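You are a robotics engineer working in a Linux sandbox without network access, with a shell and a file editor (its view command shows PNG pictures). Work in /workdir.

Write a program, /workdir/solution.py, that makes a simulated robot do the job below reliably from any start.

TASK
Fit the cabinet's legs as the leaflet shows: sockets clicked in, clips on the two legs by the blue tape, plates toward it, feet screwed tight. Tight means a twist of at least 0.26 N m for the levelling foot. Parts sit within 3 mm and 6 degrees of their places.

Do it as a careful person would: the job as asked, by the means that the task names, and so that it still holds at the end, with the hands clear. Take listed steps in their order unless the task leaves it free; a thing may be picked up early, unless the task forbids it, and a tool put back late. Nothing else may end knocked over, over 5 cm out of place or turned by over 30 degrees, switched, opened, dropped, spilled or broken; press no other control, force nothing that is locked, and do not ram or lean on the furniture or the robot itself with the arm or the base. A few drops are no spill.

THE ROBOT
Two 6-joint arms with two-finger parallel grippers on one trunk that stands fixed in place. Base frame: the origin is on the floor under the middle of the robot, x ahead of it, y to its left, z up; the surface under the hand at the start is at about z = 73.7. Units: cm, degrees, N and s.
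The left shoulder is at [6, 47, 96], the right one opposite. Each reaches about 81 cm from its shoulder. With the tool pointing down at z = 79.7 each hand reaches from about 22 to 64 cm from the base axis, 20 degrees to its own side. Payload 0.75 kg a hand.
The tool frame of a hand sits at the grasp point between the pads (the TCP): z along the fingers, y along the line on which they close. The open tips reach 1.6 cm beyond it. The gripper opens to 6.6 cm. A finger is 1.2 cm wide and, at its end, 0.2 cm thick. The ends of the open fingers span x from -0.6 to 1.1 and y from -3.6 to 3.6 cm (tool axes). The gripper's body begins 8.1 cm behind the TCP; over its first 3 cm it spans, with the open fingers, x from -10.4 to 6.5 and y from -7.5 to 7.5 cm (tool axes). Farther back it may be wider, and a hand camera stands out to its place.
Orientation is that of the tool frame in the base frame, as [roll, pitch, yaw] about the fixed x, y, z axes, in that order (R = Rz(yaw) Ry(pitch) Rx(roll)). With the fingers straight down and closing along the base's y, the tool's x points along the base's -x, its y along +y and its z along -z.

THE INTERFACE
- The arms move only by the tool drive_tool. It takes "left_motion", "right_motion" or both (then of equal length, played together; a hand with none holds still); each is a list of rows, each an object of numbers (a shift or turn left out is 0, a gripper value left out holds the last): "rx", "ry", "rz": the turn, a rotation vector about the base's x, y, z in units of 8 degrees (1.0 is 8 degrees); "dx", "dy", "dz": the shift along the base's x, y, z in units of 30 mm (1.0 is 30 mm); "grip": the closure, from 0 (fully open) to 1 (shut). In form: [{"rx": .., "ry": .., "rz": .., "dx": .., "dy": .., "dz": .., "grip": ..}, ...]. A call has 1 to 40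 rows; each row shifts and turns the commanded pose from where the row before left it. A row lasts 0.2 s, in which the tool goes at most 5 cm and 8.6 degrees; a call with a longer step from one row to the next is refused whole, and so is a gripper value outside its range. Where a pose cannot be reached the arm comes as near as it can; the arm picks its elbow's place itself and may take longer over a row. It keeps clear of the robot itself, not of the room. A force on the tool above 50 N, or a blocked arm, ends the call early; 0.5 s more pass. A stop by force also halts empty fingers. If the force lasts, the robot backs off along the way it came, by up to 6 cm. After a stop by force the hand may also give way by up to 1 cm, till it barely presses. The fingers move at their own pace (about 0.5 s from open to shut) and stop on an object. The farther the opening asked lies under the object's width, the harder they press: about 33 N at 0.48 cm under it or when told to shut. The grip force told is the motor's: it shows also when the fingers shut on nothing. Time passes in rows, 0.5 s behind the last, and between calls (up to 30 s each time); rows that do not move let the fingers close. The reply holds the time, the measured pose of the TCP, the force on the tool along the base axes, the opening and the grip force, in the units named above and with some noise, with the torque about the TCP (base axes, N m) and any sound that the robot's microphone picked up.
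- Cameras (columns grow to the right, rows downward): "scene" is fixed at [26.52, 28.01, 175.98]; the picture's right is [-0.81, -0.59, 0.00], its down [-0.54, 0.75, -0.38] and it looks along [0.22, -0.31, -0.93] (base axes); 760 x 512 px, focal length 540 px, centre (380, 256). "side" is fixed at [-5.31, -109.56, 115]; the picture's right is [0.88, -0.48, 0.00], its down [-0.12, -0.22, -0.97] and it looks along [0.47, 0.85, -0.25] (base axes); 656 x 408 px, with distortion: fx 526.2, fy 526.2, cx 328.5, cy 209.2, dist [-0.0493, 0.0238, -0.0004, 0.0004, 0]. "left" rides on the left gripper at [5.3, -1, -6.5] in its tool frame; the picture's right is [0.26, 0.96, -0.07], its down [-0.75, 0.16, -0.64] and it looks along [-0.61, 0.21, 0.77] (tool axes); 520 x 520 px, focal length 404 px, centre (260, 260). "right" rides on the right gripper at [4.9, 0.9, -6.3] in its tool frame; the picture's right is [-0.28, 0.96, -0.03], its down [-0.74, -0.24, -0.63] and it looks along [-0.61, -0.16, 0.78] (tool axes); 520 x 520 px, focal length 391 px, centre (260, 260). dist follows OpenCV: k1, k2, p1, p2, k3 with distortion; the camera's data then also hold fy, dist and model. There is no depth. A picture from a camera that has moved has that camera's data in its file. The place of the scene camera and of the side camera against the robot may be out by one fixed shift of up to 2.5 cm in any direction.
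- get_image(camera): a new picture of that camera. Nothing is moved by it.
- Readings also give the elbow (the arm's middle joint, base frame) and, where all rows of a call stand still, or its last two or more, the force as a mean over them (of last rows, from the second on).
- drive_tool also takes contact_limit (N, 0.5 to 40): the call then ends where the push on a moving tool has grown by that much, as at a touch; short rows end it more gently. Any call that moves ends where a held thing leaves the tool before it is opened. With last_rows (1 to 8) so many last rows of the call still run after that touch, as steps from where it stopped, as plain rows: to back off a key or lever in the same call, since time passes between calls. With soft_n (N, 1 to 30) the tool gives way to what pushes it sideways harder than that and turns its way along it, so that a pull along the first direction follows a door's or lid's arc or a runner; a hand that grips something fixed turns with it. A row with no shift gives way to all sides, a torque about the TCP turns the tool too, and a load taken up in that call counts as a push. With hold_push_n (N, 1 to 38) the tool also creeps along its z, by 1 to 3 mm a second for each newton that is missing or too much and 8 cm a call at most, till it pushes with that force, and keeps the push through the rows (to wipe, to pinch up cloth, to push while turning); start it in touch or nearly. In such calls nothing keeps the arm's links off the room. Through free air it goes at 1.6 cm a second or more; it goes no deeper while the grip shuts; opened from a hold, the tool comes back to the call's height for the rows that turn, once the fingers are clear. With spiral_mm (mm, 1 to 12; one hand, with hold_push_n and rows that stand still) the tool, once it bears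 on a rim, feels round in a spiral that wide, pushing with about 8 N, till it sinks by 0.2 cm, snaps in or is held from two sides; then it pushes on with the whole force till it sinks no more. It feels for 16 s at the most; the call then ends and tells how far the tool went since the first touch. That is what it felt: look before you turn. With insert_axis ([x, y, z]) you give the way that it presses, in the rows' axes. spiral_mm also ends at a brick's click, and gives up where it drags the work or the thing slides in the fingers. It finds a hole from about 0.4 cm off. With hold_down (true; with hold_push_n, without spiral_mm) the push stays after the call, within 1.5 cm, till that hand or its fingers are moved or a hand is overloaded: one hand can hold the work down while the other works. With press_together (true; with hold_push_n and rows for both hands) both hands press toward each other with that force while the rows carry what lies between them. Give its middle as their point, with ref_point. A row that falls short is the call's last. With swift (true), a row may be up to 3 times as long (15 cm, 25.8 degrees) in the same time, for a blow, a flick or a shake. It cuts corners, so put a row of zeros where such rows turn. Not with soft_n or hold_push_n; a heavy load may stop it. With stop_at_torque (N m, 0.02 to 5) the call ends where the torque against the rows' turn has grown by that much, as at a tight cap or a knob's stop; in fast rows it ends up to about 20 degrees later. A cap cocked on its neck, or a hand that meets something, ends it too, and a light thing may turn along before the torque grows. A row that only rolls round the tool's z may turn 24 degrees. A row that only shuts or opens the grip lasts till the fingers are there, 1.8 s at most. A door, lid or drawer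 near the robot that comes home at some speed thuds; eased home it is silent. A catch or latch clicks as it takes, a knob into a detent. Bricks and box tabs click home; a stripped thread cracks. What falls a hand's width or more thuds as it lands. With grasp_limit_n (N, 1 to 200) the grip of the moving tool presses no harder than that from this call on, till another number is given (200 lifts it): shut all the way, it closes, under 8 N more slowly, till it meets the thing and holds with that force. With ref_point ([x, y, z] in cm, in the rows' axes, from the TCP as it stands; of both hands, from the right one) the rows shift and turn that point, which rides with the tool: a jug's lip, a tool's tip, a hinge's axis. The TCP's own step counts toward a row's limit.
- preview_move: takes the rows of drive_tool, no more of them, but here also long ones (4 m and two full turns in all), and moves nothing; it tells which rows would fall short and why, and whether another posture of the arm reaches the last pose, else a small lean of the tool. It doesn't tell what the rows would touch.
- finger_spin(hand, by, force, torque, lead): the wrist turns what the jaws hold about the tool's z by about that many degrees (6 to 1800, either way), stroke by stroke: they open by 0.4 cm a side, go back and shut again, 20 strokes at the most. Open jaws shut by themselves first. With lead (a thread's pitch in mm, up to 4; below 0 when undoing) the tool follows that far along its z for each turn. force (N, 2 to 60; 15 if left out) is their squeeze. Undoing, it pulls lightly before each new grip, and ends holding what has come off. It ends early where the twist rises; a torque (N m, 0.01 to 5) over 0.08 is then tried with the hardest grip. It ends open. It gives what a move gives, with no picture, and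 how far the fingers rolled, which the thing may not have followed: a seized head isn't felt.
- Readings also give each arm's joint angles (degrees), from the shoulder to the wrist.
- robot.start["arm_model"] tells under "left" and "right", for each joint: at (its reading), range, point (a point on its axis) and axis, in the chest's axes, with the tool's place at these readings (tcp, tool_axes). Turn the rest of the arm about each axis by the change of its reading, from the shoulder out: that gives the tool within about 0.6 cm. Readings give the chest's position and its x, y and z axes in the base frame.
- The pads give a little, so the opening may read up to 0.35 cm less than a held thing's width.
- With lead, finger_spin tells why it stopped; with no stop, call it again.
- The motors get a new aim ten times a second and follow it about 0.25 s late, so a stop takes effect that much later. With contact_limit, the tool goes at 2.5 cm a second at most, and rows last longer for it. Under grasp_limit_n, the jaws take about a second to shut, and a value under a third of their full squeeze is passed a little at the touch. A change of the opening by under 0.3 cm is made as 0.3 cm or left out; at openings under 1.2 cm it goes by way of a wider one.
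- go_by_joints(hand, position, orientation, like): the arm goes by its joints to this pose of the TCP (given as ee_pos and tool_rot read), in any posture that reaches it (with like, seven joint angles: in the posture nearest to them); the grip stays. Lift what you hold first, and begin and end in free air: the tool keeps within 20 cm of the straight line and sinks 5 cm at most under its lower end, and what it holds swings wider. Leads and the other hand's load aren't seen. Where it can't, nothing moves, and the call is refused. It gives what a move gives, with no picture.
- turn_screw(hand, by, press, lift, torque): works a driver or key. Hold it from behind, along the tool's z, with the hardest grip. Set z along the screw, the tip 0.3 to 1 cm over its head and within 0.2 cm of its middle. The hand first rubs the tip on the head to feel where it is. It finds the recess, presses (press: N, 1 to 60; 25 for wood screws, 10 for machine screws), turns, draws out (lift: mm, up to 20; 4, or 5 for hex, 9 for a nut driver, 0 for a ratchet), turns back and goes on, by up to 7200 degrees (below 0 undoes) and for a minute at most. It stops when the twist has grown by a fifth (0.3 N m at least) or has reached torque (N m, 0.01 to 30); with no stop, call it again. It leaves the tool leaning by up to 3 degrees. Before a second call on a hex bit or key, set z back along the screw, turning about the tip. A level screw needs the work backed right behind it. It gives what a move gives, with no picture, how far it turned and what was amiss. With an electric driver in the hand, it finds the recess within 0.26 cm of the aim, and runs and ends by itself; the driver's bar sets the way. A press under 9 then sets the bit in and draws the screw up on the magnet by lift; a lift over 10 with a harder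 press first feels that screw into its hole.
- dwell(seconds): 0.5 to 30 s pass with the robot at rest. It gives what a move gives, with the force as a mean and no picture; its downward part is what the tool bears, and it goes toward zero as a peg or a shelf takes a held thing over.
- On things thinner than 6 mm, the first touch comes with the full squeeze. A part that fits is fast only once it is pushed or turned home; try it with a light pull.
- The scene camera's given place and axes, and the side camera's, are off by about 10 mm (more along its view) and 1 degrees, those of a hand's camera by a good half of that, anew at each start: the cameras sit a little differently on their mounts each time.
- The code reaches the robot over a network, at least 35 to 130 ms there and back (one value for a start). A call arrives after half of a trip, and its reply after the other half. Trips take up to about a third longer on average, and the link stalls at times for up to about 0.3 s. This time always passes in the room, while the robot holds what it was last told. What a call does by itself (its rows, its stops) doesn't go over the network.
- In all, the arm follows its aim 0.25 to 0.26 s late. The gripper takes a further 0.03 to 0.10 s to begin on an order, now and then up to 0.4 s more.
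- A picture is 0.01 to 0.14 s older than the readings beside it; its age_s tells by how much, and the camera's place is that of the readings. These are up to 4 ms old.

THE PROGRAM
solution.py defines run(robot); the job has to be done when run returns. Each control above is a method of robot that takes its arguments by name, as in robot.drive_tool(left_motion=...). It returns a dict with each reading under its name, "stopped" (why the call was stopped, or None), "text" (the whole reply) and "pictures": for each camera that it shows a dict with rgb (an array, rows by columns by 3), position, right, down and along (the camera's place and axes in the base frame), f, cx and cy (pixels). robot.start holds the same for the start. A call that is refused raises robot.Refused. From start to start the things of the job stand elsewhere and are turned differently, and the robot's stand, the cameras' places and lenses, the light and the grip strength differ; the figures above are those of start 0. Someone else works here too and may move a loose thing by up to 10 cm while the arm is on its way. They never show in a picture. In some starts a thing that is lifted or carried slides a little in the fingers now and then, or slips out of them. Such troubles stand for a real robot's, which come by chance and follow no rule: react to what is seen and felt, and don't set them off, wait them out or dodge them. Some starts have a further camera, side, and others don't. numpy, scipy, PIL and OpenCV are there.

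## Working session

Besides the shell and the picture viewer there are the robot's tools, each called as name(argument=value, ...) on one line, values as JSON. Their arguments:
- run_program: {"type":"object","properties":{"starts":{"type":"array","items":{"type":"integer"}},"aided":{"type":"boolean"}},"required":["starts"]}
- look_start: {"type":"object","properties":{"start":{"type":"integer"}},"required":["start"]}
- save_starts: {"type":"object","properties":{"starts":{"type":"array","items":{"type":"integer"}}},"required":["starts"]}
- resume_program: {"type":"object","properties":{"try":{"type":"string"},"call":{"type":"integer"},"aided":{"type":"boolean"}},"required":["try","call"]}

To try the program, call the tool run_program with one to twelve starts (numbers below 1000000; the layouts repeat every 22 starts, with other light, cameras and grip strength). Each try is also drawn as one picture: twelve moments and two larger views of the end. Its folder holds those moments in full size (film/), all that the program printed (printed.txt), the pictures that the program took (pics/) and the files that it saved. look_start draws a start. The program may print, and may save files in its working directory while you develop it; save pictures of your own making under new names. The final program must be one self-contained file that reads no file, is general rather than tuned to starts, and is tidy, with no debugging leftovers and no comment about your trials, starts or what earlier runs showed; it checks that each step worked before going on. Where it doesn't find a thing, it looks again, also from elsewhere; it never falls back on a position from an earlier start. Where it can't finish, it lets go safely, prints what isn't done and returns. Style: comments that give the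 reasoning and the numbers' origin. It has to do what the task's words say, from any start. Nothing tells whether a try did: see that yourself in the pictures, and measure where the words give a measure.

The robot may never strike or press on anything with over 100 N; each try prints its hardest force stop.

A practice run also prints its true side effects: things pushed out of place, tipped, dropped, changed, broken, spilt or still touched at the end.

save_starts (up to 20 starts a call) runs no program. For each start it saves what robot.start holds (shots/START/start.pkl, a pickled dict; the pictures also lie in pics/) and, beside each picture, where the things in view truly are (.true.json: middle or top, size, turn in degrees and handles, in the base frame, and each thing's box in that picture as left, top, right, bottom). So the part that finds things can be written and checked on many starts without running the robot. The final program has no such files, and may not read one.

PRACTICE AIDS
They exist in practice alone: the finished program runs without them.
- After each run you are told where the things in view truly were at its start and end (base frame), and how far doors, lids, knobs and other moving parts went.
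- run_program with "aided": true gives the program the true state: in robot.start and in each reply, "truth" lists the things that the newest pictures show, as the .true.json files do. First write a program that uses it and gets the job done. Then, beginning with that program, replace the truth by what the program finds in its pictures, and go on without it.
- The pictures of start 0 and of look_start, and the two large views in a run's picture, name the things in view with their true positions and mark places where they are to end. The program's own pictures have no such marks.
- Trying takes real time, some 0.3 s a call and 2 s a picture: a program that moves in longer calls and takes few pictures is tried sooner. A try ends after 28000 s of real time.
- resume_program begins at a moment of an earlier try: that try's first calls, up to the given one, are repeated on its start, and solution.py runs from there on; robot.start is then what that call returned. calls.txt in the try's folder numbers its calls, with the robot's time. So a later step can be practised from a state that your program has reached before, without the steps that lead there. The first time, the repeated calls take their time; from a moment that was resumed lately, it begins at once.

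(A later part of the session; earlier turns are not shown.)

View /workdir/v/a.png

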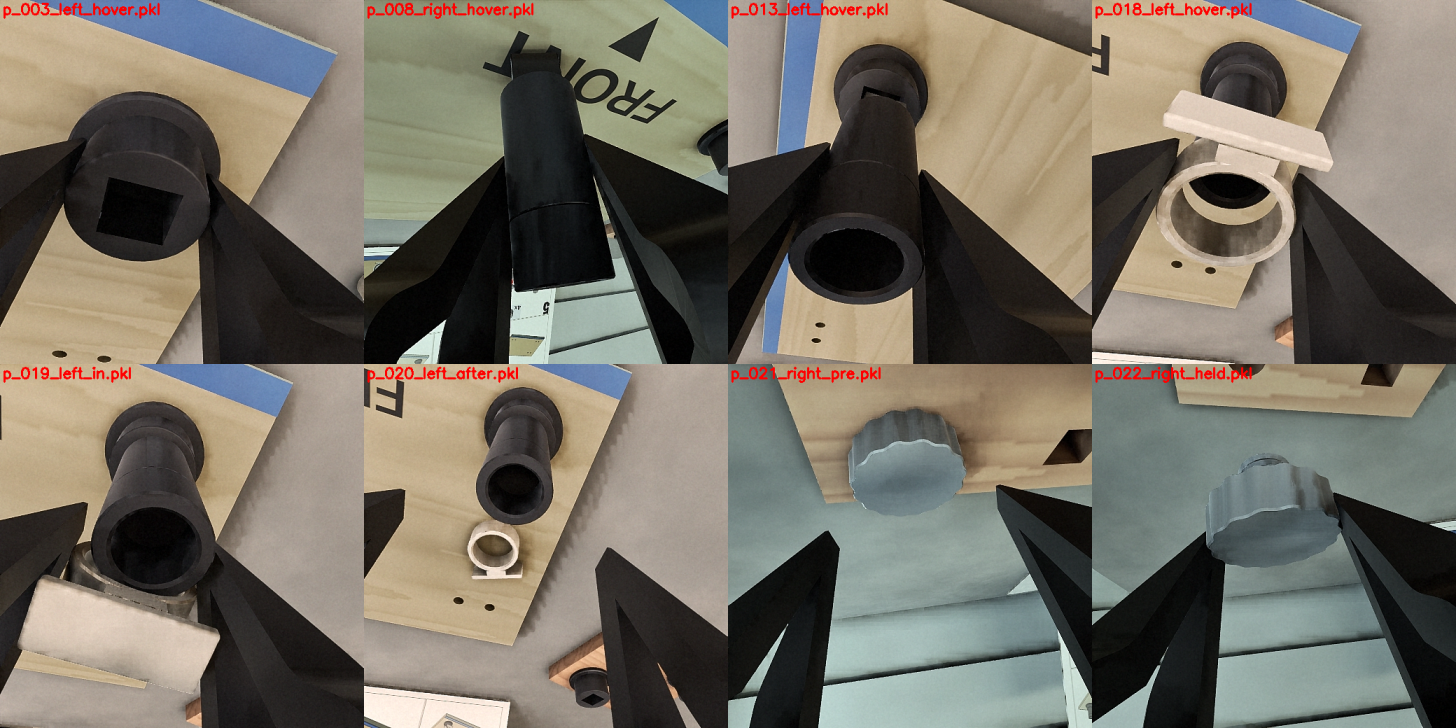

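```bash
cd /workdir && ls && cat src/10_geometry.py src/20_arm.py
```

```text
base0.py
base1.py
cal6.py
calfit.py
calstudy.py
exp
kp.py
mont.py
mp.py
pics
runs
sag.py
shots
solution.py
src
start0
tools.py
v
import itertools

import cv2
import numpy as np
from scipy.ndimage import map_coordinates
from scipy.optimize import least_squares
from scipy.spatial.transform import Rotation

# ---------------------------------------------------------------------------
# Geometry. Poses are 4 x 4 matrices; lengths are in cm, angles in degrees.
# ---------------------------------------------------------------------------

UP = np.array([0.0, 0.0, 1.0])
DOWN = np.diag([-1.0, 1.0, -1.0])  # the tool's axes with the fingers straight down
norm = np.linalg.norm
inv = np.linalg.inv


def rot(vector):
    return cv2.Rodrigues(np.radians(np.asarray(vector, float)))[0]


def rotvec(matrix):
    return np.degrees(Rotation.from_matrix(matrix[:3, :3]).as_rotvec())


def rot_y(angle):
    return rot([0, angle, 0])


def rot_z(angle):
    return rot([0, 0, angle])


def frame(position=(0, 0, 0), axes=np.eye(3)):
    pose = np.eye(4)
    pose[:3, :3], pose[:3, 3] = axes, position
    return pose


def upright(position, yaw):
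    return frame(position, rot_z(yaw))


def from_six(six):
    return frame(six[:3], rot(six[3:]))


def to_six(pose):
    return np.r_[pose[:3, 3], rotvec(pose)]


def carry(pose, points):
    return np.asarray(points, float) @ pose[:3, :3].T + pose[:3, 3]


def shifted(pose, shift):
    return frame(pose[:3, 3] + shift, pose[:3, :3])


def raised(pose, height):
    return shifted(pose, UP * height)


def turned(pose, centre, angle):
    """The pose turned about the plumb line through centre."""
    return upright(centre, angle) @ frame(-np.asarray(centre)) @ pose


def between(a, b, share):
    turn = rotvec(b[:3, :3] @ a[:3, :3].T)
    return frame(a[:3, 3] + (b[:3, 3] - a[:3, 3]) * share, rot(turn * share) @ a[:3, :3])


def heading(vector):
    return float(np.degrees(np.arctan2(vector[1], vector[0])))


def toward(angle):
    return rot_z(angle)[:, 0]


def yaw_of(pose):
    return heading(pose[:3, 0])


def tilt_of(pose):
    return float(np.degrees(np.arccos(np.clip(pose[2, 2], -1, 1))))


def wrap(angle, period=360.0):
    return (angle + period / 2) % period - period / 2


def unit(vector):
    return vector / np.maximum(norm(vector, axis=-1, keepdims=True), 1e-9)


def leaning(azimuth, lean):
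    """Tool axes with the fingers swung up from plumb by lean, toward azimuth."""
    return rot_z(azimuth) @ rot_y(-lean) @ DOWN


class Trouble(Exception):
    """A step that didn't work; its text says which."""


# ---------------------------------------------------------------------------
# The arms
# ---------------------------------------------------------------------------

JOINTS = [0, 1, 3, 4, 5, 6]  # the third of the seven readings is a joint that can't move
STRAIGHTEST = 17.0  # least bend of the elbow: straighter gains under 0.7 cm and is singular
# The servos, measured as command minus reading in slow free moves and in touch:
LINK_WEIGHTS = (7.8, 6.9, 8.8)  # N: upper arm, forearm, hand
SAG = np.array([0, 0.165, 0.17, 0.4, 0.4, 0])  # degrees per N m of that weight
STICTION = np.array([0.28, 0.05, 0.4, 0.15, 0.15, 0.29])  # degrees; see Arm.stiction
STIFFNESS = np.array([0.75, 4.6, 4.0, 1.4, 1.4, 0.18])  # N m per degree


class Link:
    """The robot, its newest readings and the sounds heard."""

    def __init__(self, robot):
        self.robot, self.last, self.heard = robot, robot.start, ""

    def call(self, control, **arguments):
        self.last = getattr(self.robot, control)(**arguments)
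        self.heard += " ".join(line for line in self.last["text"].lower().split("\n")
                               if not line.startswith(("left", "right", "chest", "t:")))
        return self.last

    def picture(self, camera):
        return self.robot.get_image(camera=camera)["pictures"][camera]


class Arm:
    """One arm: its kinematics as read and as they truly are, and moves that allow for its soft joints."""

    def __init__(self, link, side):
        self.link, self.side = link, side
        start = link.robot.start
        model = start["arm_model"][side]
        points = np.array(model["point"]) + np.round(start["chest position"], 1)
        self.shoulder = points[1]
        upper, fore = points[3] - points[1], points[5] - points[3]
        self.lengths = norm(upper), norm(fore), norm(np.subtract(model["tcp"], model["point"][5]))
        self.crook = np.degrees(np.arccos(unit(upper) @ unit(fore))) - model["at"][3]
        self.sense = np.sign(model["axis"][0][2])  # the left arm counts its three rolls backward
        self.limits = np.array(model["range"])[JOINTS]
        self.bracket = inv(self.forward(np.array(model["at"])[JOINTS])) @ camera_pose(start["pictures"][side])
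        # What calibration finds: the joints' zero errors, the arm's true base, the camera's true seat.
        self.zero, self.base, self.mount = np.zeros(6), np.eye(4), self.bracket
        self.command = self.forward(self.q)  # rows are relative, so their sum is kept here
        self.trim = np.zeros(6)  # what the servo model misses; learnt while settling
        self.drift = np.zeros(6)  # the way in which each joint was last driven
        self.held = None

    # Kinematics

    def chain(self, q):
        """The tool's pose, and each joint's axis and a point on it."""
        waist = rot_z(self.sense * q[0])
        elbow = self.shoulder + waist @ rot_y(q[1] - self.crook)[:, 2] * self.lengths[0]
        fore = waist @ rot_y(q[1] + q[2]) @ rot_z(self.sense * q[3])
        wrist = elbow + fore[:, 2] * self.lengths[1]
        hand = fore @ rot_y(q[4]) @ rot_z(self.sense * q[5])
        axes = [UP * self.sense, waist[:, 1], waist[:, 1],
                fore[:, 2] * self.sense, fore[:, 1], hand[:, 2] * self.sense]
        points = [self.shoulder, self.shoulder, elbow, wrist, wrist, wrist]
        return frame(wrist + hand[:, 2] * self.lengths[2], hand), np.array(axes), np.array(points)

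    def forward(self, q):
        return self.chain(q)[0]

    def span(self, bend):
        upper, fore, _ = self.lengths
        return np.sqrt(upper ** 2 + fore ** 2 + 2 * upper * fore * np.cos(np.radians(bend)))

    def slack(self, pose):
        """How much farther than this true pose the arm could stretch."""
        wrist = pose[:3, 3] - pose[:3, 2] * self.lengths[2]
        return self.span(STRAIGHTEST) - norm(wrist - carry(self.base, self.shoulder))

    def joints(self, pose):
        """The readings at which the tool truly has this pose, or comes nearest to it."""
        pose = inv(self.base) @ pose
        upper, fore, hand = self.lengths
        wrist = pose[:3, 3] - pose[:3, 2] * hand - self.shoulder
        span = min(norm(wrist), self.span(STRAIGHTEST - 3))
        bend = np.arccos((span ** 2 - upper ** 2 - fore ** 2) / (2 * upper * fore))
        rise = np.arctan2(norm(wrist[:2]), wrist[2]) - np.arctan2(fore * np.sin(bend), upper + fore * np.cos(bend))
        waist = heading(wrist)
        rest = (rot_z(waist) @ rot_y(np.degrees(rise + bend))).T @ pose[:3, :3]
        roll, pitch = heading(rest[:, 2]), tilt_of(rest)
        spin = yaw_of((rot_z(roll) @ rot_y(pitch)).T @ rest)
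        return np.array([self.sense * waist, np.degrees(rise) + self.crook, np.degrees(bend) - self.crook,
                         self.sense * roll, pitch, self.sense * spin]) - self.zero

    def outward(self, point):
        return heading(point[:2] - self.shoulder[:2])

    # Readings

    def reading(self, name):
        return np.array(self.link.last[f"{self.side}_{name}"], float)

    @property
    def q(self):
        """The joints. They are told to 0.1 degree (1 mm at the tool), so the finer pose reading refines them."""
        q = self.reading("joint angles")[JOINTS]
        pose, axes, points = self.chain(q)
        read = Rotation.from_euler("xyz", self.reading("tool_rot"), degrees=True).as_matrix()
        rates = np.vstack([5 * np.radians(np.cross(axes, pose[:3, 3] - points)).T, axes.T, np.eye(6)])
        gaps = np.r_[5 * (self.reading("ee_pos") - pose[:3, 3]), rotvec(read @ pose[:3, :3].T), np.zeros(6)]
        return q + np.linalg.lstsq(rates, gaps, rcond=None)[0]

    @property
    def tool(self):
        return self.base @ self.forward(self.q + self.zero)

    @property
    def gap(self):
        return float(self.reading("finger_gap"))

    # The servos

    def weight_torques(self, q):
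        pose, axes, points = self.chain(q)
        middles = [(points[1] + points[2]) / 2, (points[2] + points[3]) / 2, 0.55 * points[3] + 0.45 * pose[:3, 3]]
        torques = np.zeros(6)
        for middle, weight, count in zip(middles, LINK_WEIGHTS, (2, 3, 6)):
            torques[:count] -= weight * np.cross(axes, middle - points)[:count, 2] / 100
        return torques

    def aim(self, q, drift, push=None):
        """The joint command that rests at q when driven the ways of drift, and pushes there with a force."""
        torques = self.weight_torques(q)
        stiction = STICTION + [0, 0.095 * abs(torques[1]), 0, 0, 0, 0]  # the shoulder's grows with its load
        command = q - SAG * torques + stiction * drift + self.trim
        if push is not None:
            pose, axes, points = self.chain(q)
            command += np.cross(axes, pose[:3, 3] - points) @ push / 100 / STIFFNESS
        return command

    def rows(self, commands, grip=None):
        rows = []
        for q in commands:
            first, goal = self.command, self.forward(q)
            turn = norm(rotvec(goal[:3, :3] @ first[:3, :3].T))
            count = int(max(norm(goal[:3, 3] - first[:3, 3]) / 4.9, turn / 8.4)) + 1  # a row's limits
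            for i in range(count):
                pose = between(first, goal, (i + 1) / count)
                step = np.r_[(pose[:3, 3] - self.command[:3, 3]) / 3,
                             rotvec(pose[:3, :3] @ self.command[:3, :3].T) / 8]
                rows.append(dict(zip(("dx", "dy", "dz", "rx", "ry", "rz"), step.tolist())))
                self.command = pose
        if grip is not None:
            rows[0]["grip"] = float(np.clip(1 - grip / OPENING, 0, 1))
        return rows

    def play(self, commands, grip=None, **options):
        rows = self.rows(commands, grip)
        for first in range(0, len(rows), 40):
            reply = self.link.call("drive_tool", **{f"{self.side}_motion": rows[first:first + 40]}, **options)
            if reply["stopped"]:
                return reply["stopped"]
        return None

    def track(self, poses, push=None):
        """Joint commands along true poses, each joint led by its stiction in the way that it has to go."""
        commands, last = [], self.q
        for pose in poses:
            q = self.joints(pose)
            moves = np.abs(q - last) > 0.06
            self.drift = np.where(moves, np.sign(q - last), self.drift * 0.6)
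            last = np.where(moves, q, last)
            commands.append(self.aim(q, self.drift, push))
        return commands

    def path(self, goals, pace):
        """Poses, one a row, on straight lines through the goals; pace (cm a row) eases off at both ends."""
        poses = [self.tool] + list(goals)
        lengths = [max(norm(b[:3, 3] - a[:3, 3]), norm(rotvec(b @ inv(a))) * pace / 7.5, 1e-3)
                   for a, b in zip(poses, poses[1:])]
        marks = np.r_[0, np.cumsum(lengths)]
        count = int(marks[-1] / pace) + 3
        steps = np.minimum(np.minimum(np.arange(count) + 1, (count - np.arange(count)) ** 1.5 / 2.5), 2)
        places = np.interp(np.cumsum(steps) / steps.sum() * marks[-1], marks, np.arange(len(poses)))
        legs = np.minimum(places.astype(int), len(goals) - 1)
        return [between(poses[i], poses[i + 1], place - i) for i, place in zip(legs, places)]

    # Moves

    def move(self, *goals, pace=3.5, grip=None, **options):
        return self.play(self.track(self.path(goals, pace)), grip, **options)

    def settle(self, goal, within=0.06, point=(0, 0, 0), tries=8):
        """Works the tool's point to within that many cm of its goal, sideways. Only in free air."""
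        target = self.joints(goal)
        for attempt in range(tries + 1):
            tool, miss = self.tool, target - self.q
            off = carry(goal, point) - carry(tool, point)
            self.trim += 0.6 * np.clip(miss, -1, 1) * np.abs(self.drift)
            near = norm(off[:2]) < within and abs(off[2]) < 2.5 * within
            if near and norm(rotvec(goal @ inv(tool))) < 10 * within or attempt == tries:
                return attempt
            self.drift = np.sign(miss) * (np.abs(miss) > np.array([0.5, 1.5, 1.0, 1.7, 1.7, 4.0]) * within)
            self.play([self.aim(target, self.drift)])

    def jump(self, goal):
        """Goes to a true pose by an absolute order, after which the command is known exactly."""
        pose = self.forward(self.aim(self.joints(goal), 0))
        angles = Rotation.from_matrix(pose[:3, :3]).as_euler("xyz", degrees=True)
        self.link.call("go_by_joints", hand=self.side, position=pose[:3, 3].tolist(), orientation=angles.tolist(),
                       like=np.insert(self.joints(goal), 2, 0).tolist())
        self.command = pose

    def set_grip(self, opening, **options):
        row = {"grip": float(np.clip(1 - opening / OPENING, 0, 1))}
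        self.link.call("drive_tool", **{f"{self.side}_motion": [row, {"dx": 0.0}]}, **options)


OPENING = 6.6


def camera_pose(picture):
    axes = np.array([picture["right"], picture["down"], picture["along"]], float).T
    return frame(picture["position"], Rotation.from_matrix(axes).as_matrix())
```

```bash
cd /workdir && cat exp/dev.py exp/cal.py exp/e2.py tools.py calstudy.py mp.py mont.py
```

```text
import pickle
np.set_printoptions(precision=2, suppress=True, linewidth=170)
def show(a,tag=''):
    l=a.link.last; T=a.tool
    extra=[x for x in l['text'].split('\n') if not x.startswith(('left','right','chest','t:'))]
    print(tag,'t',l['t'],a.side[0],T[:3,3],'z',np.round(np.degrees(T[:2,2]),1),'az %.1f'%(heading(T[:3,1])-90),'F',l[a.side+'_force'],'T',l[a.side+'_torque'],'gap',a.gap,l[a.side+'_grasp_force'],l['stopped'] or '',extra or '')
NP=[0]
def snap(link,arms,cam,name=''):
    r=link.robot.get_image(camera=cam); NP[0]+=1
    d=dict(r['pictures'][cam]); d['truth']=r.get('truth'); d['tools']={a.side:a.tool for a in arms}; d['cams']={a.side:a.tool@a.mount for a in arms}; d['gaps']={a.side:a.gap for a in arms}; d['cam']=cam
    pickle.dump(d,open('p_%03d_%s_%s.pkl'%(NP[0],cam,name),'wb')); return d
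def near(truth,name,p):
    c=[t for t in truth if name in t['name']]
    return min(c,key=lambda t:norm(np.array(t['centre'])[:len(p)]-p)) if c else None
def brief(t): return t and (t['centre'],t['yaw'],t['tilt'],t['foot_top_z'])
CAL={(6, 'left'): [-0.108, -0.701, 0.336, 0.206, 1.259, -0.863, 0.47, -0.17, 0.104, -0.181, -0.422, 0.699, 0.708, 0.033, 0.259, -0.184, 0.684, 0.107], (6, 'right'): [-0.243, -0.222, -0.332, 1.959, -2.457, -0.419, -0.468, -0.585, -0.612, 0.019, 0.142, -0.375, -0.838, -0.11, 0.35, 0.277, 0.713, -0.243], (12, 'left'): [0.81, -0.506, 0.3, -4.165, -1.319, 0.93, 0.29, -0.187, -0.031, 0.151, 0.454, -0.842, 0.118, -0.011, 0.26, 0.186, 0.594, -0.81], (12, 'right'): [-0.749, -0.903, 0.226, 3.541, -1.396, -0.025, -0.58, -0.296, -0.379, -0.536, -0.079, 0.011, -0.533, 0.003, 0.484, 0.11, 1.148, -0.749]}
def setcal(a,s):
    v=np.array(CAL[s,a.side]); a.zero=v[:6]; a.mount=a.bracket@from_six(v[6:12]); a.base=frame(a.shoulder)@from_six(v[12:])@frame(-a.shoulder)
def run(robot):
    link=Link(robot); L,R=arms=Arm(link,'left'),Arm(link,'right'); tr=robot.start['truth']; sc=.971
    for a in arms: setcal(a,6)
    P=upright([50.7,6.6,75.67],-89); NL=carry(P,np.array([-13.5,-9,0])*sc)
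    L.jump(frame([40,35,95],DOWN)); R.jump(frame([35,-35,97],DOWN))
    def tru(a,name,tag=''):
        t=near(snap(link,arms,a.side,tag)['truth'],name,a.tool[:3,3]); print('   truth',tag,brief(t)); return t
    def pick(a,t,az,depth,lift,ln=0):
        G=frame([*t['centre'][:2],t['foot_top_z'][1]-depth],leaning(az,ln))
        a.move(raised(G,10),raised(G,3+depth)); a.settle(raised(G,3+depth),.1); snap(link,arms,a.side,'pre')
        a.move(G,pace=1.5); a.settle(G)
        a.set_grip(0); show(a,'shut')
        a.move(raised(G,2.5),pace=.6); a.move(raised(G,lift)); t=tru(a,t['name'],'held')
        return inv(a.tool)@upright([*t['centre'][:2],t['foot_top_z'][0]],t['yaw'])
    def press(a,G,depth,forces=(3,6,10,15,20,25,30)):
        a.move(raised(G,7),raised(G,.4)); print('settle',a.settle(raised(G,.4),.05)); show(a,'hover'); snap(link,arms,a.side,'hover'); print('touch z',G[2,3])
        for d in np.arange(0,depth+.01,.4): a.move(raised(G,-d),pace=.3); show(a,'d%.1f'%d)
        for f in forces:
            T=raised(G,a.tool[2,3]-G[2,3]-.1); a.play(a.track([T,T],-UP*f)); show(a,'f%d'%f)
    def letgo(a,name,w=6.6):
        T=a.tool; a.drift*=0; a.play([a.aim(a.q,0)]*2); show(a,'relax'); tru(a,name,'in'); a.set_grip(w); a.move(raised(T,5),pace=1.5); t=tru(a,name,'after'); a.move(raised(T,10),grip=6.6); return t
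    H=pick(L,near(tr,'socket',[59.8,39.7]),-22,0.2,8)
    press(L,upright(NL,-89)@inv(H),1.2); s=letgo(L,'socket')
    X=np.array([43,3,75.67])
    def hand(name,t,az,depth,ln,w):
        H=pick(R,t,az,depth,13,ln); G=upright(X,t['yaw']+50-az)@inv(H); R.move(raised(G,11)); press(R,G,0,(2,)); t=letgo(R,name,w); R.move(frame([35,-35,97],DOWN)); return t
    t=hand('cabinet leg',near(tr,'cabinet leg',[62,-25]),15,3.,25,4)
    H=pick(L,t,wrap(t['yaw']+40,90)-40,1.5,6); yaw=t['yaw']+wrap(-89-t['yaw'],90)
    press(L,upright([*s['centre'][:2],s['foot_top_z'][1]],yaw)@inv(H),1.6); leg=letgo(L,'cabinet leg'); L.move(frame([44,35,92],DOWN))
    t=near(tr,'clip',[46.9,37.9]); H=pick(L,t,t['yaw']+90,-.2,14); L.move(frame([*NL[:2],91],DOWN))
    press(L,upright([*leg['centre'][:2],leg['foot_top_z'][1]],-89)@inv(H),4.8,(3,6,10,15,20)); letgo(L,'clip'); L.move(frame([40,35,95],DOWN))
    t=hand('foot',near(tr,'foot',[62,-33]),15,.2,25,5.6)
    H=pick(L,t,-40,0.,12); L.move(frame([*NL[:2],92],leaning(-40,0)))
    G=upright([*leg['centre'][:2],leg['foot_top_z'][1]],t['yaw'])@inv(H)
    press(L,G,.8,(3,6)); tru(L,'foot','set')
    for i in range(4):
        r=link.call('finger_spin',hand='left',by=360,lead=4,torque=.35); show(L,'spin'); tru(L,'foot','spin'); print([k for k in r if 'left' not in k and 'right' not in k])
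    link.call('drive_tool',left_motion=[dict(dz=.5,grip=0)]*5)
    snap(link,arms,'left','end');snap(link,arms,'scene');snap(link,arms,'side')
import json,glob,pickle,numpy as np,cv2
from mont import mont
np.set_printoptions(precision=2,suppress=True,linewidth=170)
def truth(s):
    T={}
    for f in glob.glob(f'shots/{s}/pics/*.true.json'):
        for t in json.load(open(f))['things']:
            T[(t['name'],tuple(t.get('centre',t.get('top'))))]=t
    by={}
    for (n,c),t in T.items(): by.setdefault(n,[]).append(t)
    return by
def start(s): return pickle.load(open(f'shots/{s}/start.pkl','rb'))
def proj(p,P):
    d=np.asarray(P,float)-np.array(p['position']); z=d@np.array(p['along'])
    return np.stack([p['cx']+p['f']*(d@np.array(p['right']))/z,p['cy']+p['f']*(d@np.array(p['down']))/z],-1)
def loadpic(f):
    p=json.load(open(f.replace('.png','.json'))); p['rgb']=cv2.imread(f)[:,:,::-1].copy(); return p
from tools import *
from base1 import *
import sys
from scipy.ndimage import map_coordinates
def camT(p): return frame(p['position'], Rot.from_matrix(np.array([p['right'],p['down'],p['along']]).T).as_matrix())
def pj(T,p,P):
    d=(P-T[:3,3])@T[:3,:3]; return d[:,:2]/np.maximum(d[:,2:],.1)*p['f']+[p['cx']-.5,p['cy']-.5]
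def panel_model():
    P=[];N=[];Tn=[];K=[]
    def line(a,b,n,k,step=.5):
        a=np.array(a,float);b=np.array(b,float);m=int(np.linalg.norm(b-a)/step)
        for t in (np.arange(m)+.5)/m: P.append(a+(b-a)*t);N.append(n);Tn.append((b-a)/np.linalg.norm(b-a));K.append(k)
    line([-19,14.5,0],[19,14.5,0],[0,-1,0],0); line([-19,-12.5,0],[-19,14.5,0],[1,0,0],0); line([19,-12.5,0],[19,14.5,0],[-1,0,0],0); line([-19,-12.7,0],[19,-12.7,0],[0,1,0],1)
    for x in(-15.1,-11.9,11.9,15.1):
        for y in(-9,9):
            for a in np.arange(12)*np.pi/6:
                n=np.array([np.cos(a),np.sin(a),0]);P.append([x,y,0]+.5*n);N.append(n);Tn.append([-n[1],n[0],0]);K.append(2)
    return np.array(P),np.array(N,float),np.array(Tn),np.array(K)
def fit(p,pan,sc,mask):
    P,N,Tn,K=panel_model(); R=Rz(pan['yaw']); P=P*sc@R.T+[*pan['centre'][:2],pan['centre'][2]+.9*sc]; N=N@R.T; Tn=Tn@R.T
    T=camT(p); im=p['rgb'].astype(np.float32); g=im[...,0]*1.5-im[...,2]*.5
    def geo(T):
        u=pj(T,p,P); t=pj(T,p,P+.01*Tn)-u; n=np.c_[-t[:,1],t[:,0]]; n/=np.linalg.norm(n,axis=1)[:,None]; n*=np.sign((n*(pj(T,p,P+.01*N)-u)).sum(1))[:,None]; return u,n
    gb=cv2.GaussianBlur(g,(0,0),3); gx=cv2.Sobel(gb,-1,1,0)/8*(~mask); gy=cv2.Sobel(gb,-1,0,1)/8*(~mask)
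    best=(-1,None)
    for a in np.arange(-7,7.1,.6):
      for b in np.arange(-7,7.1,.6):
        for c in (-4,-2,0,2,4):
            Tt=T@frame((0,0,0),rot([a,b,c])); u,n=geo(Tt) if (a,b,c)==(-7,-7,-4) or c==-4 else (pj(Tt,p,P),n)
            ok=(u>0).all(1)&(u<519).all(1); i=np.round(u[ok]).astype(int)
            s=np.clip(gx[i[:,1],i[:,0]]*n[ok,0]+gy[i[:,1],i[:,0]]*n[ok,1],0,5).sum()
            if s>best[0]:best=(s,Tt)
    T=best[1]; gs=cv2.GaussianBlur(g,(0,0),.8)
    for W in (16,12,8,6,4,3,3):
        u,n=geo(T); o=np.arange(-W,W+.1,.5); U=u[:,None]+o[None,:,None]*n[:,None]
        pr=map_coordinates(gs,[U[...,1],U[...,0]],order=1); m=map_coordinates(mask.astype(np.uint8),[U[...,1],U[...,0]],order=0,cval=1).any(1)
        d=pr[:,2:]-pr[:,:-2]; k=np.clip(d.argmax(1),1,d.shape[1]-2); r=np.arange(len(k)); a,b,c=d[r,k-1],d[r,k],d[r,k+1]
        off=o[k+1]+.5*np.clip(.5*(a-c)/np.minimum(a-2*b+c,-1e-6),-1,1); ok=~m&(b>6); tgt=u+off[:,None]*n
        for it in range(6):
            res=((pj(T,p,P)-tgt)*n).sum(1)[ok]; J=[]
            for e in np.eye(6)*1e-3: J.append((((pj(T@frame(e[:3],rot(e[3:])),p,P)-tgt)*n).sum(1)[ok]-res)/1e-3)
            J=np.array(J).T; w=1/(1+(res/(W/5))**2); H=J.T@(J*w[:,None]); e=-np.linalg.solve(H+np.eye(6)*W,J.T@(w*res)); T=T@frame(e[:3],rot(e[3:]))
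    return T,H,res,K[ok],(~m).sum(),u
if __name__=='__main__':
  for run in sys.argv[1:]:
    out=[]
    for h in('left','right'):
        ps=[pickle.load(open(f,'rb')) for f in sorted(glob.glob(f'{run}/p_*_{h}_.pkl'))]
        mx=np.percentile([p['rgb'].max(2) for p in ps],80,axis=0); mask=cv2.dilate((mx<80).astype(np.uint8),np.ones((9,9)))>0
        s=int(run.split('start')[1]); pan=truth(s%22)['cabinet floor panel'][0]; sc=(pan['size'][0]+pan['size'][1])/67
        for p in ps:
            T,H,res,K,nv,u=fit(p,pan,sc,mask); D=T@np.linalg.inv(camT(p)); sd=np.sqrt(np.diag(np.linalg.inv(H+1e-3*np.eye(6))))
            print(h[0],'n',len(res),nv,'med %.2f'%np.median(abs(res)),np.array([np.median(res[K==k]) if (K==k).any() else 0 for k in range(3)]),'dp',T[:3,3]-p['position'],'dr',rotvec(D[:3,:3]),'sd %.2f %.2f'%(sd[:3].max(),sd[3:].max()),np.round(np.array(p['r'][h+'_joint angles'])[J6]))
            q=dict(p); q.pop('rgb'); out.append(dict(p=q,h=h,T=T,H=H,med=np.median(abs(res)),frac=(abs(res)<1).sum()/nv))
    pickle.dump(out,open(run+'/cal.pkl','wb'))
import sys,pickle,cv2
from mont import mont
ims=[]
for f in sys.argv[3:]:
    im=pickle.load(open(f,'rb'))['rgb'][:,:,::-1].copy(); cv2.putText(im,f.split('/')[-1],(3,20),0,.7,(0,0,255),2); ims.append(im)
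mont(ims,'v/a.png',int(sys.argv[1]),float(sys.argv[2]))
import sys, cv2, numpy as np
def mont(files, out, cols=3, scale=1.0, labels=True):
    ims=[]
    for f in files:
        im=cv2.imread(f) if isinstance(f,str) else f
        im=cv2.resize(im,None,fx=scale,fy=scale,interpolation=cv2.INTER_AREA if scale<1 else cv2.INTER_CUBIC)
        if labels and isinstance(f,str): cv2.putText(im,'/'.join(f.split('/')[-3:]),(3,14),0,0.45,(0,0,255),1)
        ims.append(im)
    h=max(i.shape[0] for i in ims); w=max(i.shape[1] for i in ims)
    rows=(len(ims)+cols-1)//cols
    M=np.zeros((rows*h,cols*w,3),np.uint8)
    for k,i in enumerate(ims): M[(k//cols)*h:(k//cols)*h+i.shape[0],(k%cols)*w:(k%cols)*w+i.shape[1]]=i
    cv2.imwrite(out,M)
if __name__=='__main__':
    mont(sys.argv[4:],sys.argv[1],int(sys.argv[2]),float(sys.argv[3]))
```

```bash
cd /workdir && python3 mont.py v/a.png 2 1 start0/pics/000_scene.png start0/pics/000_side.png start0/pics/000_left.png start0/pics/000_right.png; cat calfit.py cal6.py; ls runs; ls runs/010_start6
```

```text
from calstudy import *
from scipy.optimize import least_squares
def grav(k,q):
    T,J,A,P=k.fk(q,True)
    pts=[((P[1]+P[2])/2,.8,1),((P[2]+P[4])/2,.7,2),(P[4]+.45*(T[:3,3]-P[4]),.9,5)]
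    return np.array([sum(m*np.dot(A[j],np.cross(c-P[j],[0,0,-.0981])) for c,m,l in pts if l>=j) for j in range(6)])
for run in sys.argv[1:]:
    D=pickle.load(open(run+'/cal.pkl','rb')); st=start(int(run.split('start')[1]))
    for h in('left','right'):
        k=Kin(st,h); d=[x for x in D if x['h']==h and x['frac']>.85]
        for x in d:
            r=x['p']['r']; Tr=frame(r[h+'_ee_pos'],Rot.from_euler('xyz',r[h+'_tool_rot'],degrees=True).as_matrix()); x['Tr']=Tr
        M=np.linalg.inv(k.T0)@camT(st['pictures'][h])
        for x in d:
            r=x['p']['r']; q0=np.array(r[h+'_joint angles'])[J6]
            x['q']=k.ik(camT(x['p'])@np.linalg.inv(M),q0); x['g']=grav(k,x['q']); x['e']=k.ik(x['p']['cmd'][h],q0)-x['q']
        print(run,h,len(d),'ik-read',np.abs([x['q']-np.array(x['p']['r'][h+'_joint angles'])[J6] for x in d]).max(0),'cmd-q mean',np.mean([x['e'] for x in d],0),'sd',np.std([x['e'] for x in d],0))
        def model(v,x):
            q=x['q']+v[:6]+v[18:24]*x['g']+v[24:30]*np.sign(x['e'])+v[30:36]*x['q']/100+v[36:42]*np.tanh(x['g']/.05)
            return frame(v[12:15],rot(v[15:18]))@k.fk(q)@M@frame(v[6:9],rot(v[9:12]))
        def res(v,raw=False):
            o=[]
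            for x in d:
                E=np.linalg.inv(x['T'])@model(v,x); e=np.r_[E[:3,3],rotvec(E[:3,:3])]
                C=np.linalg.inv(x['H'])*1+np.diag([.02]*3+[.04]*3)**2
                o.append(e if raw else np.linalg.cholesky(np.linalg.inv(C)).T@e)
            return np.array(o)
        for name,idx in (('off+mount+xyz',list(range(15))),('+sag',list(range(15))+[19,20,21,22]),('+sag+basetilt',list(range(17))+[19,20,21,22]),('+sag+backl',list(range(15))+[19,20,21,22]+list(range(24,30))),('+sag+gain',list(range(15))+[19,20,21,22]+list(range(30,36))),('+sag+play',list(range(15))+[19,20,21,22,39,40])):
            def f(w): v=np.zeros(42); v[idx]=w; return np.r_[res(v).ravel(),w/1.,v[12:15]/.3]
            w=least_squares(f,np.zeros(len(idx)),method='lm',max_nfev=150).x; v=np.zeros(42); v[idx]=w
            print('  ',name,'chi %.2f'%res(v).std(),res(v,True).std(0),'\n      ',w)
exec(open('src/10_geometry.py').read()+open('src/20_arm.py').read())
from tools import start,pickle
import sys
class R: pass
out={}
for s in (6,12):
  D=pickle.load(open(f'runs/004_start{s}/cal.pkl','rb')); r=R(); r.start=start(s); link=Link(r)
  for h in('left','right'):
    link.last=r.start; a=Arm(link,h); d=[x for x in D if x['h']==h and x['frac']>.85]
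    for x in d: link.last=x['p']['r']; x['q']=a.q; x['L']=np.linalg.cholesky(inv(inv(x['H'])+np.diag([.02]*3+[.04]*3)**2)).T
    print(a.lengths,a.crook,np.abs([to_six(inv(camera_pose(x['p']))@a.forward(x['q'])@a.bracket) for x in d]).max(0), np.abs([a.joints(a.forward(x['q']))-x['q'] for x in d]).max(),np.abs([x['q']-np.array(x['p']['r'][h+'_joint angles'])[J] for x in d for J in [JOINTS]]).max(0))
    f=lambda v:np.r_[np.concatenate([x['L']@to_six(inv(x['T'])@frame(a.shoulder)@from_six(v[12:])@frame(-a.shoulder)@a.forward(x['q']+v[:6])@a.bracket@from_six(v[6:12])) for x in d]),v/2]
    v=least_squares(f,np.zeros(18)).x; print(v.round(2)); out[s,h]=v.round(3).tolist()
open('exp/cal.py','w').write('CAL='+repr(out)+'''
def setcal(a,s):
    v=np.array(CAL[s,a.side]); a.zero=v[:6]; a.mount=a.bracket@from_six(v[6:12]); a.base=frame(a.shoulder)@from_six(v[12:])@frame(-a.shoulder)
''')
003_start0
004_start12
004_start6
005_start6
006_start6
007_start12
007_start6
008_start6
009_start6
010_start6
calls.txt
film
film.png
p_001_left_pre.pkl
p_002_left_held.pkl
p_003_left_hover.pkl
p_004_left_in.pkl
p_005_left_after.pkl
p_006_right_pre.pkl
p_007_right_held.pkl
p_008_right_hover.pkl
p_009_right_in.pkl
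p_010_right_after.pkl
p_011_left_pre.pkl
p_012_left_held.pkl
p_013_left_hover.pkl
p_014_left_in.pkl
p_015_left_after.pkl
p_016_left_pre.pkl
p_017_left_held.pkl
p_018_left_hover.pkl
p_019_left_in.pkl
p_020_left_after.pkl
p_021_right_pre.pkl
p_022_right_held.pkl
pics
printed.txt
solution.py
```

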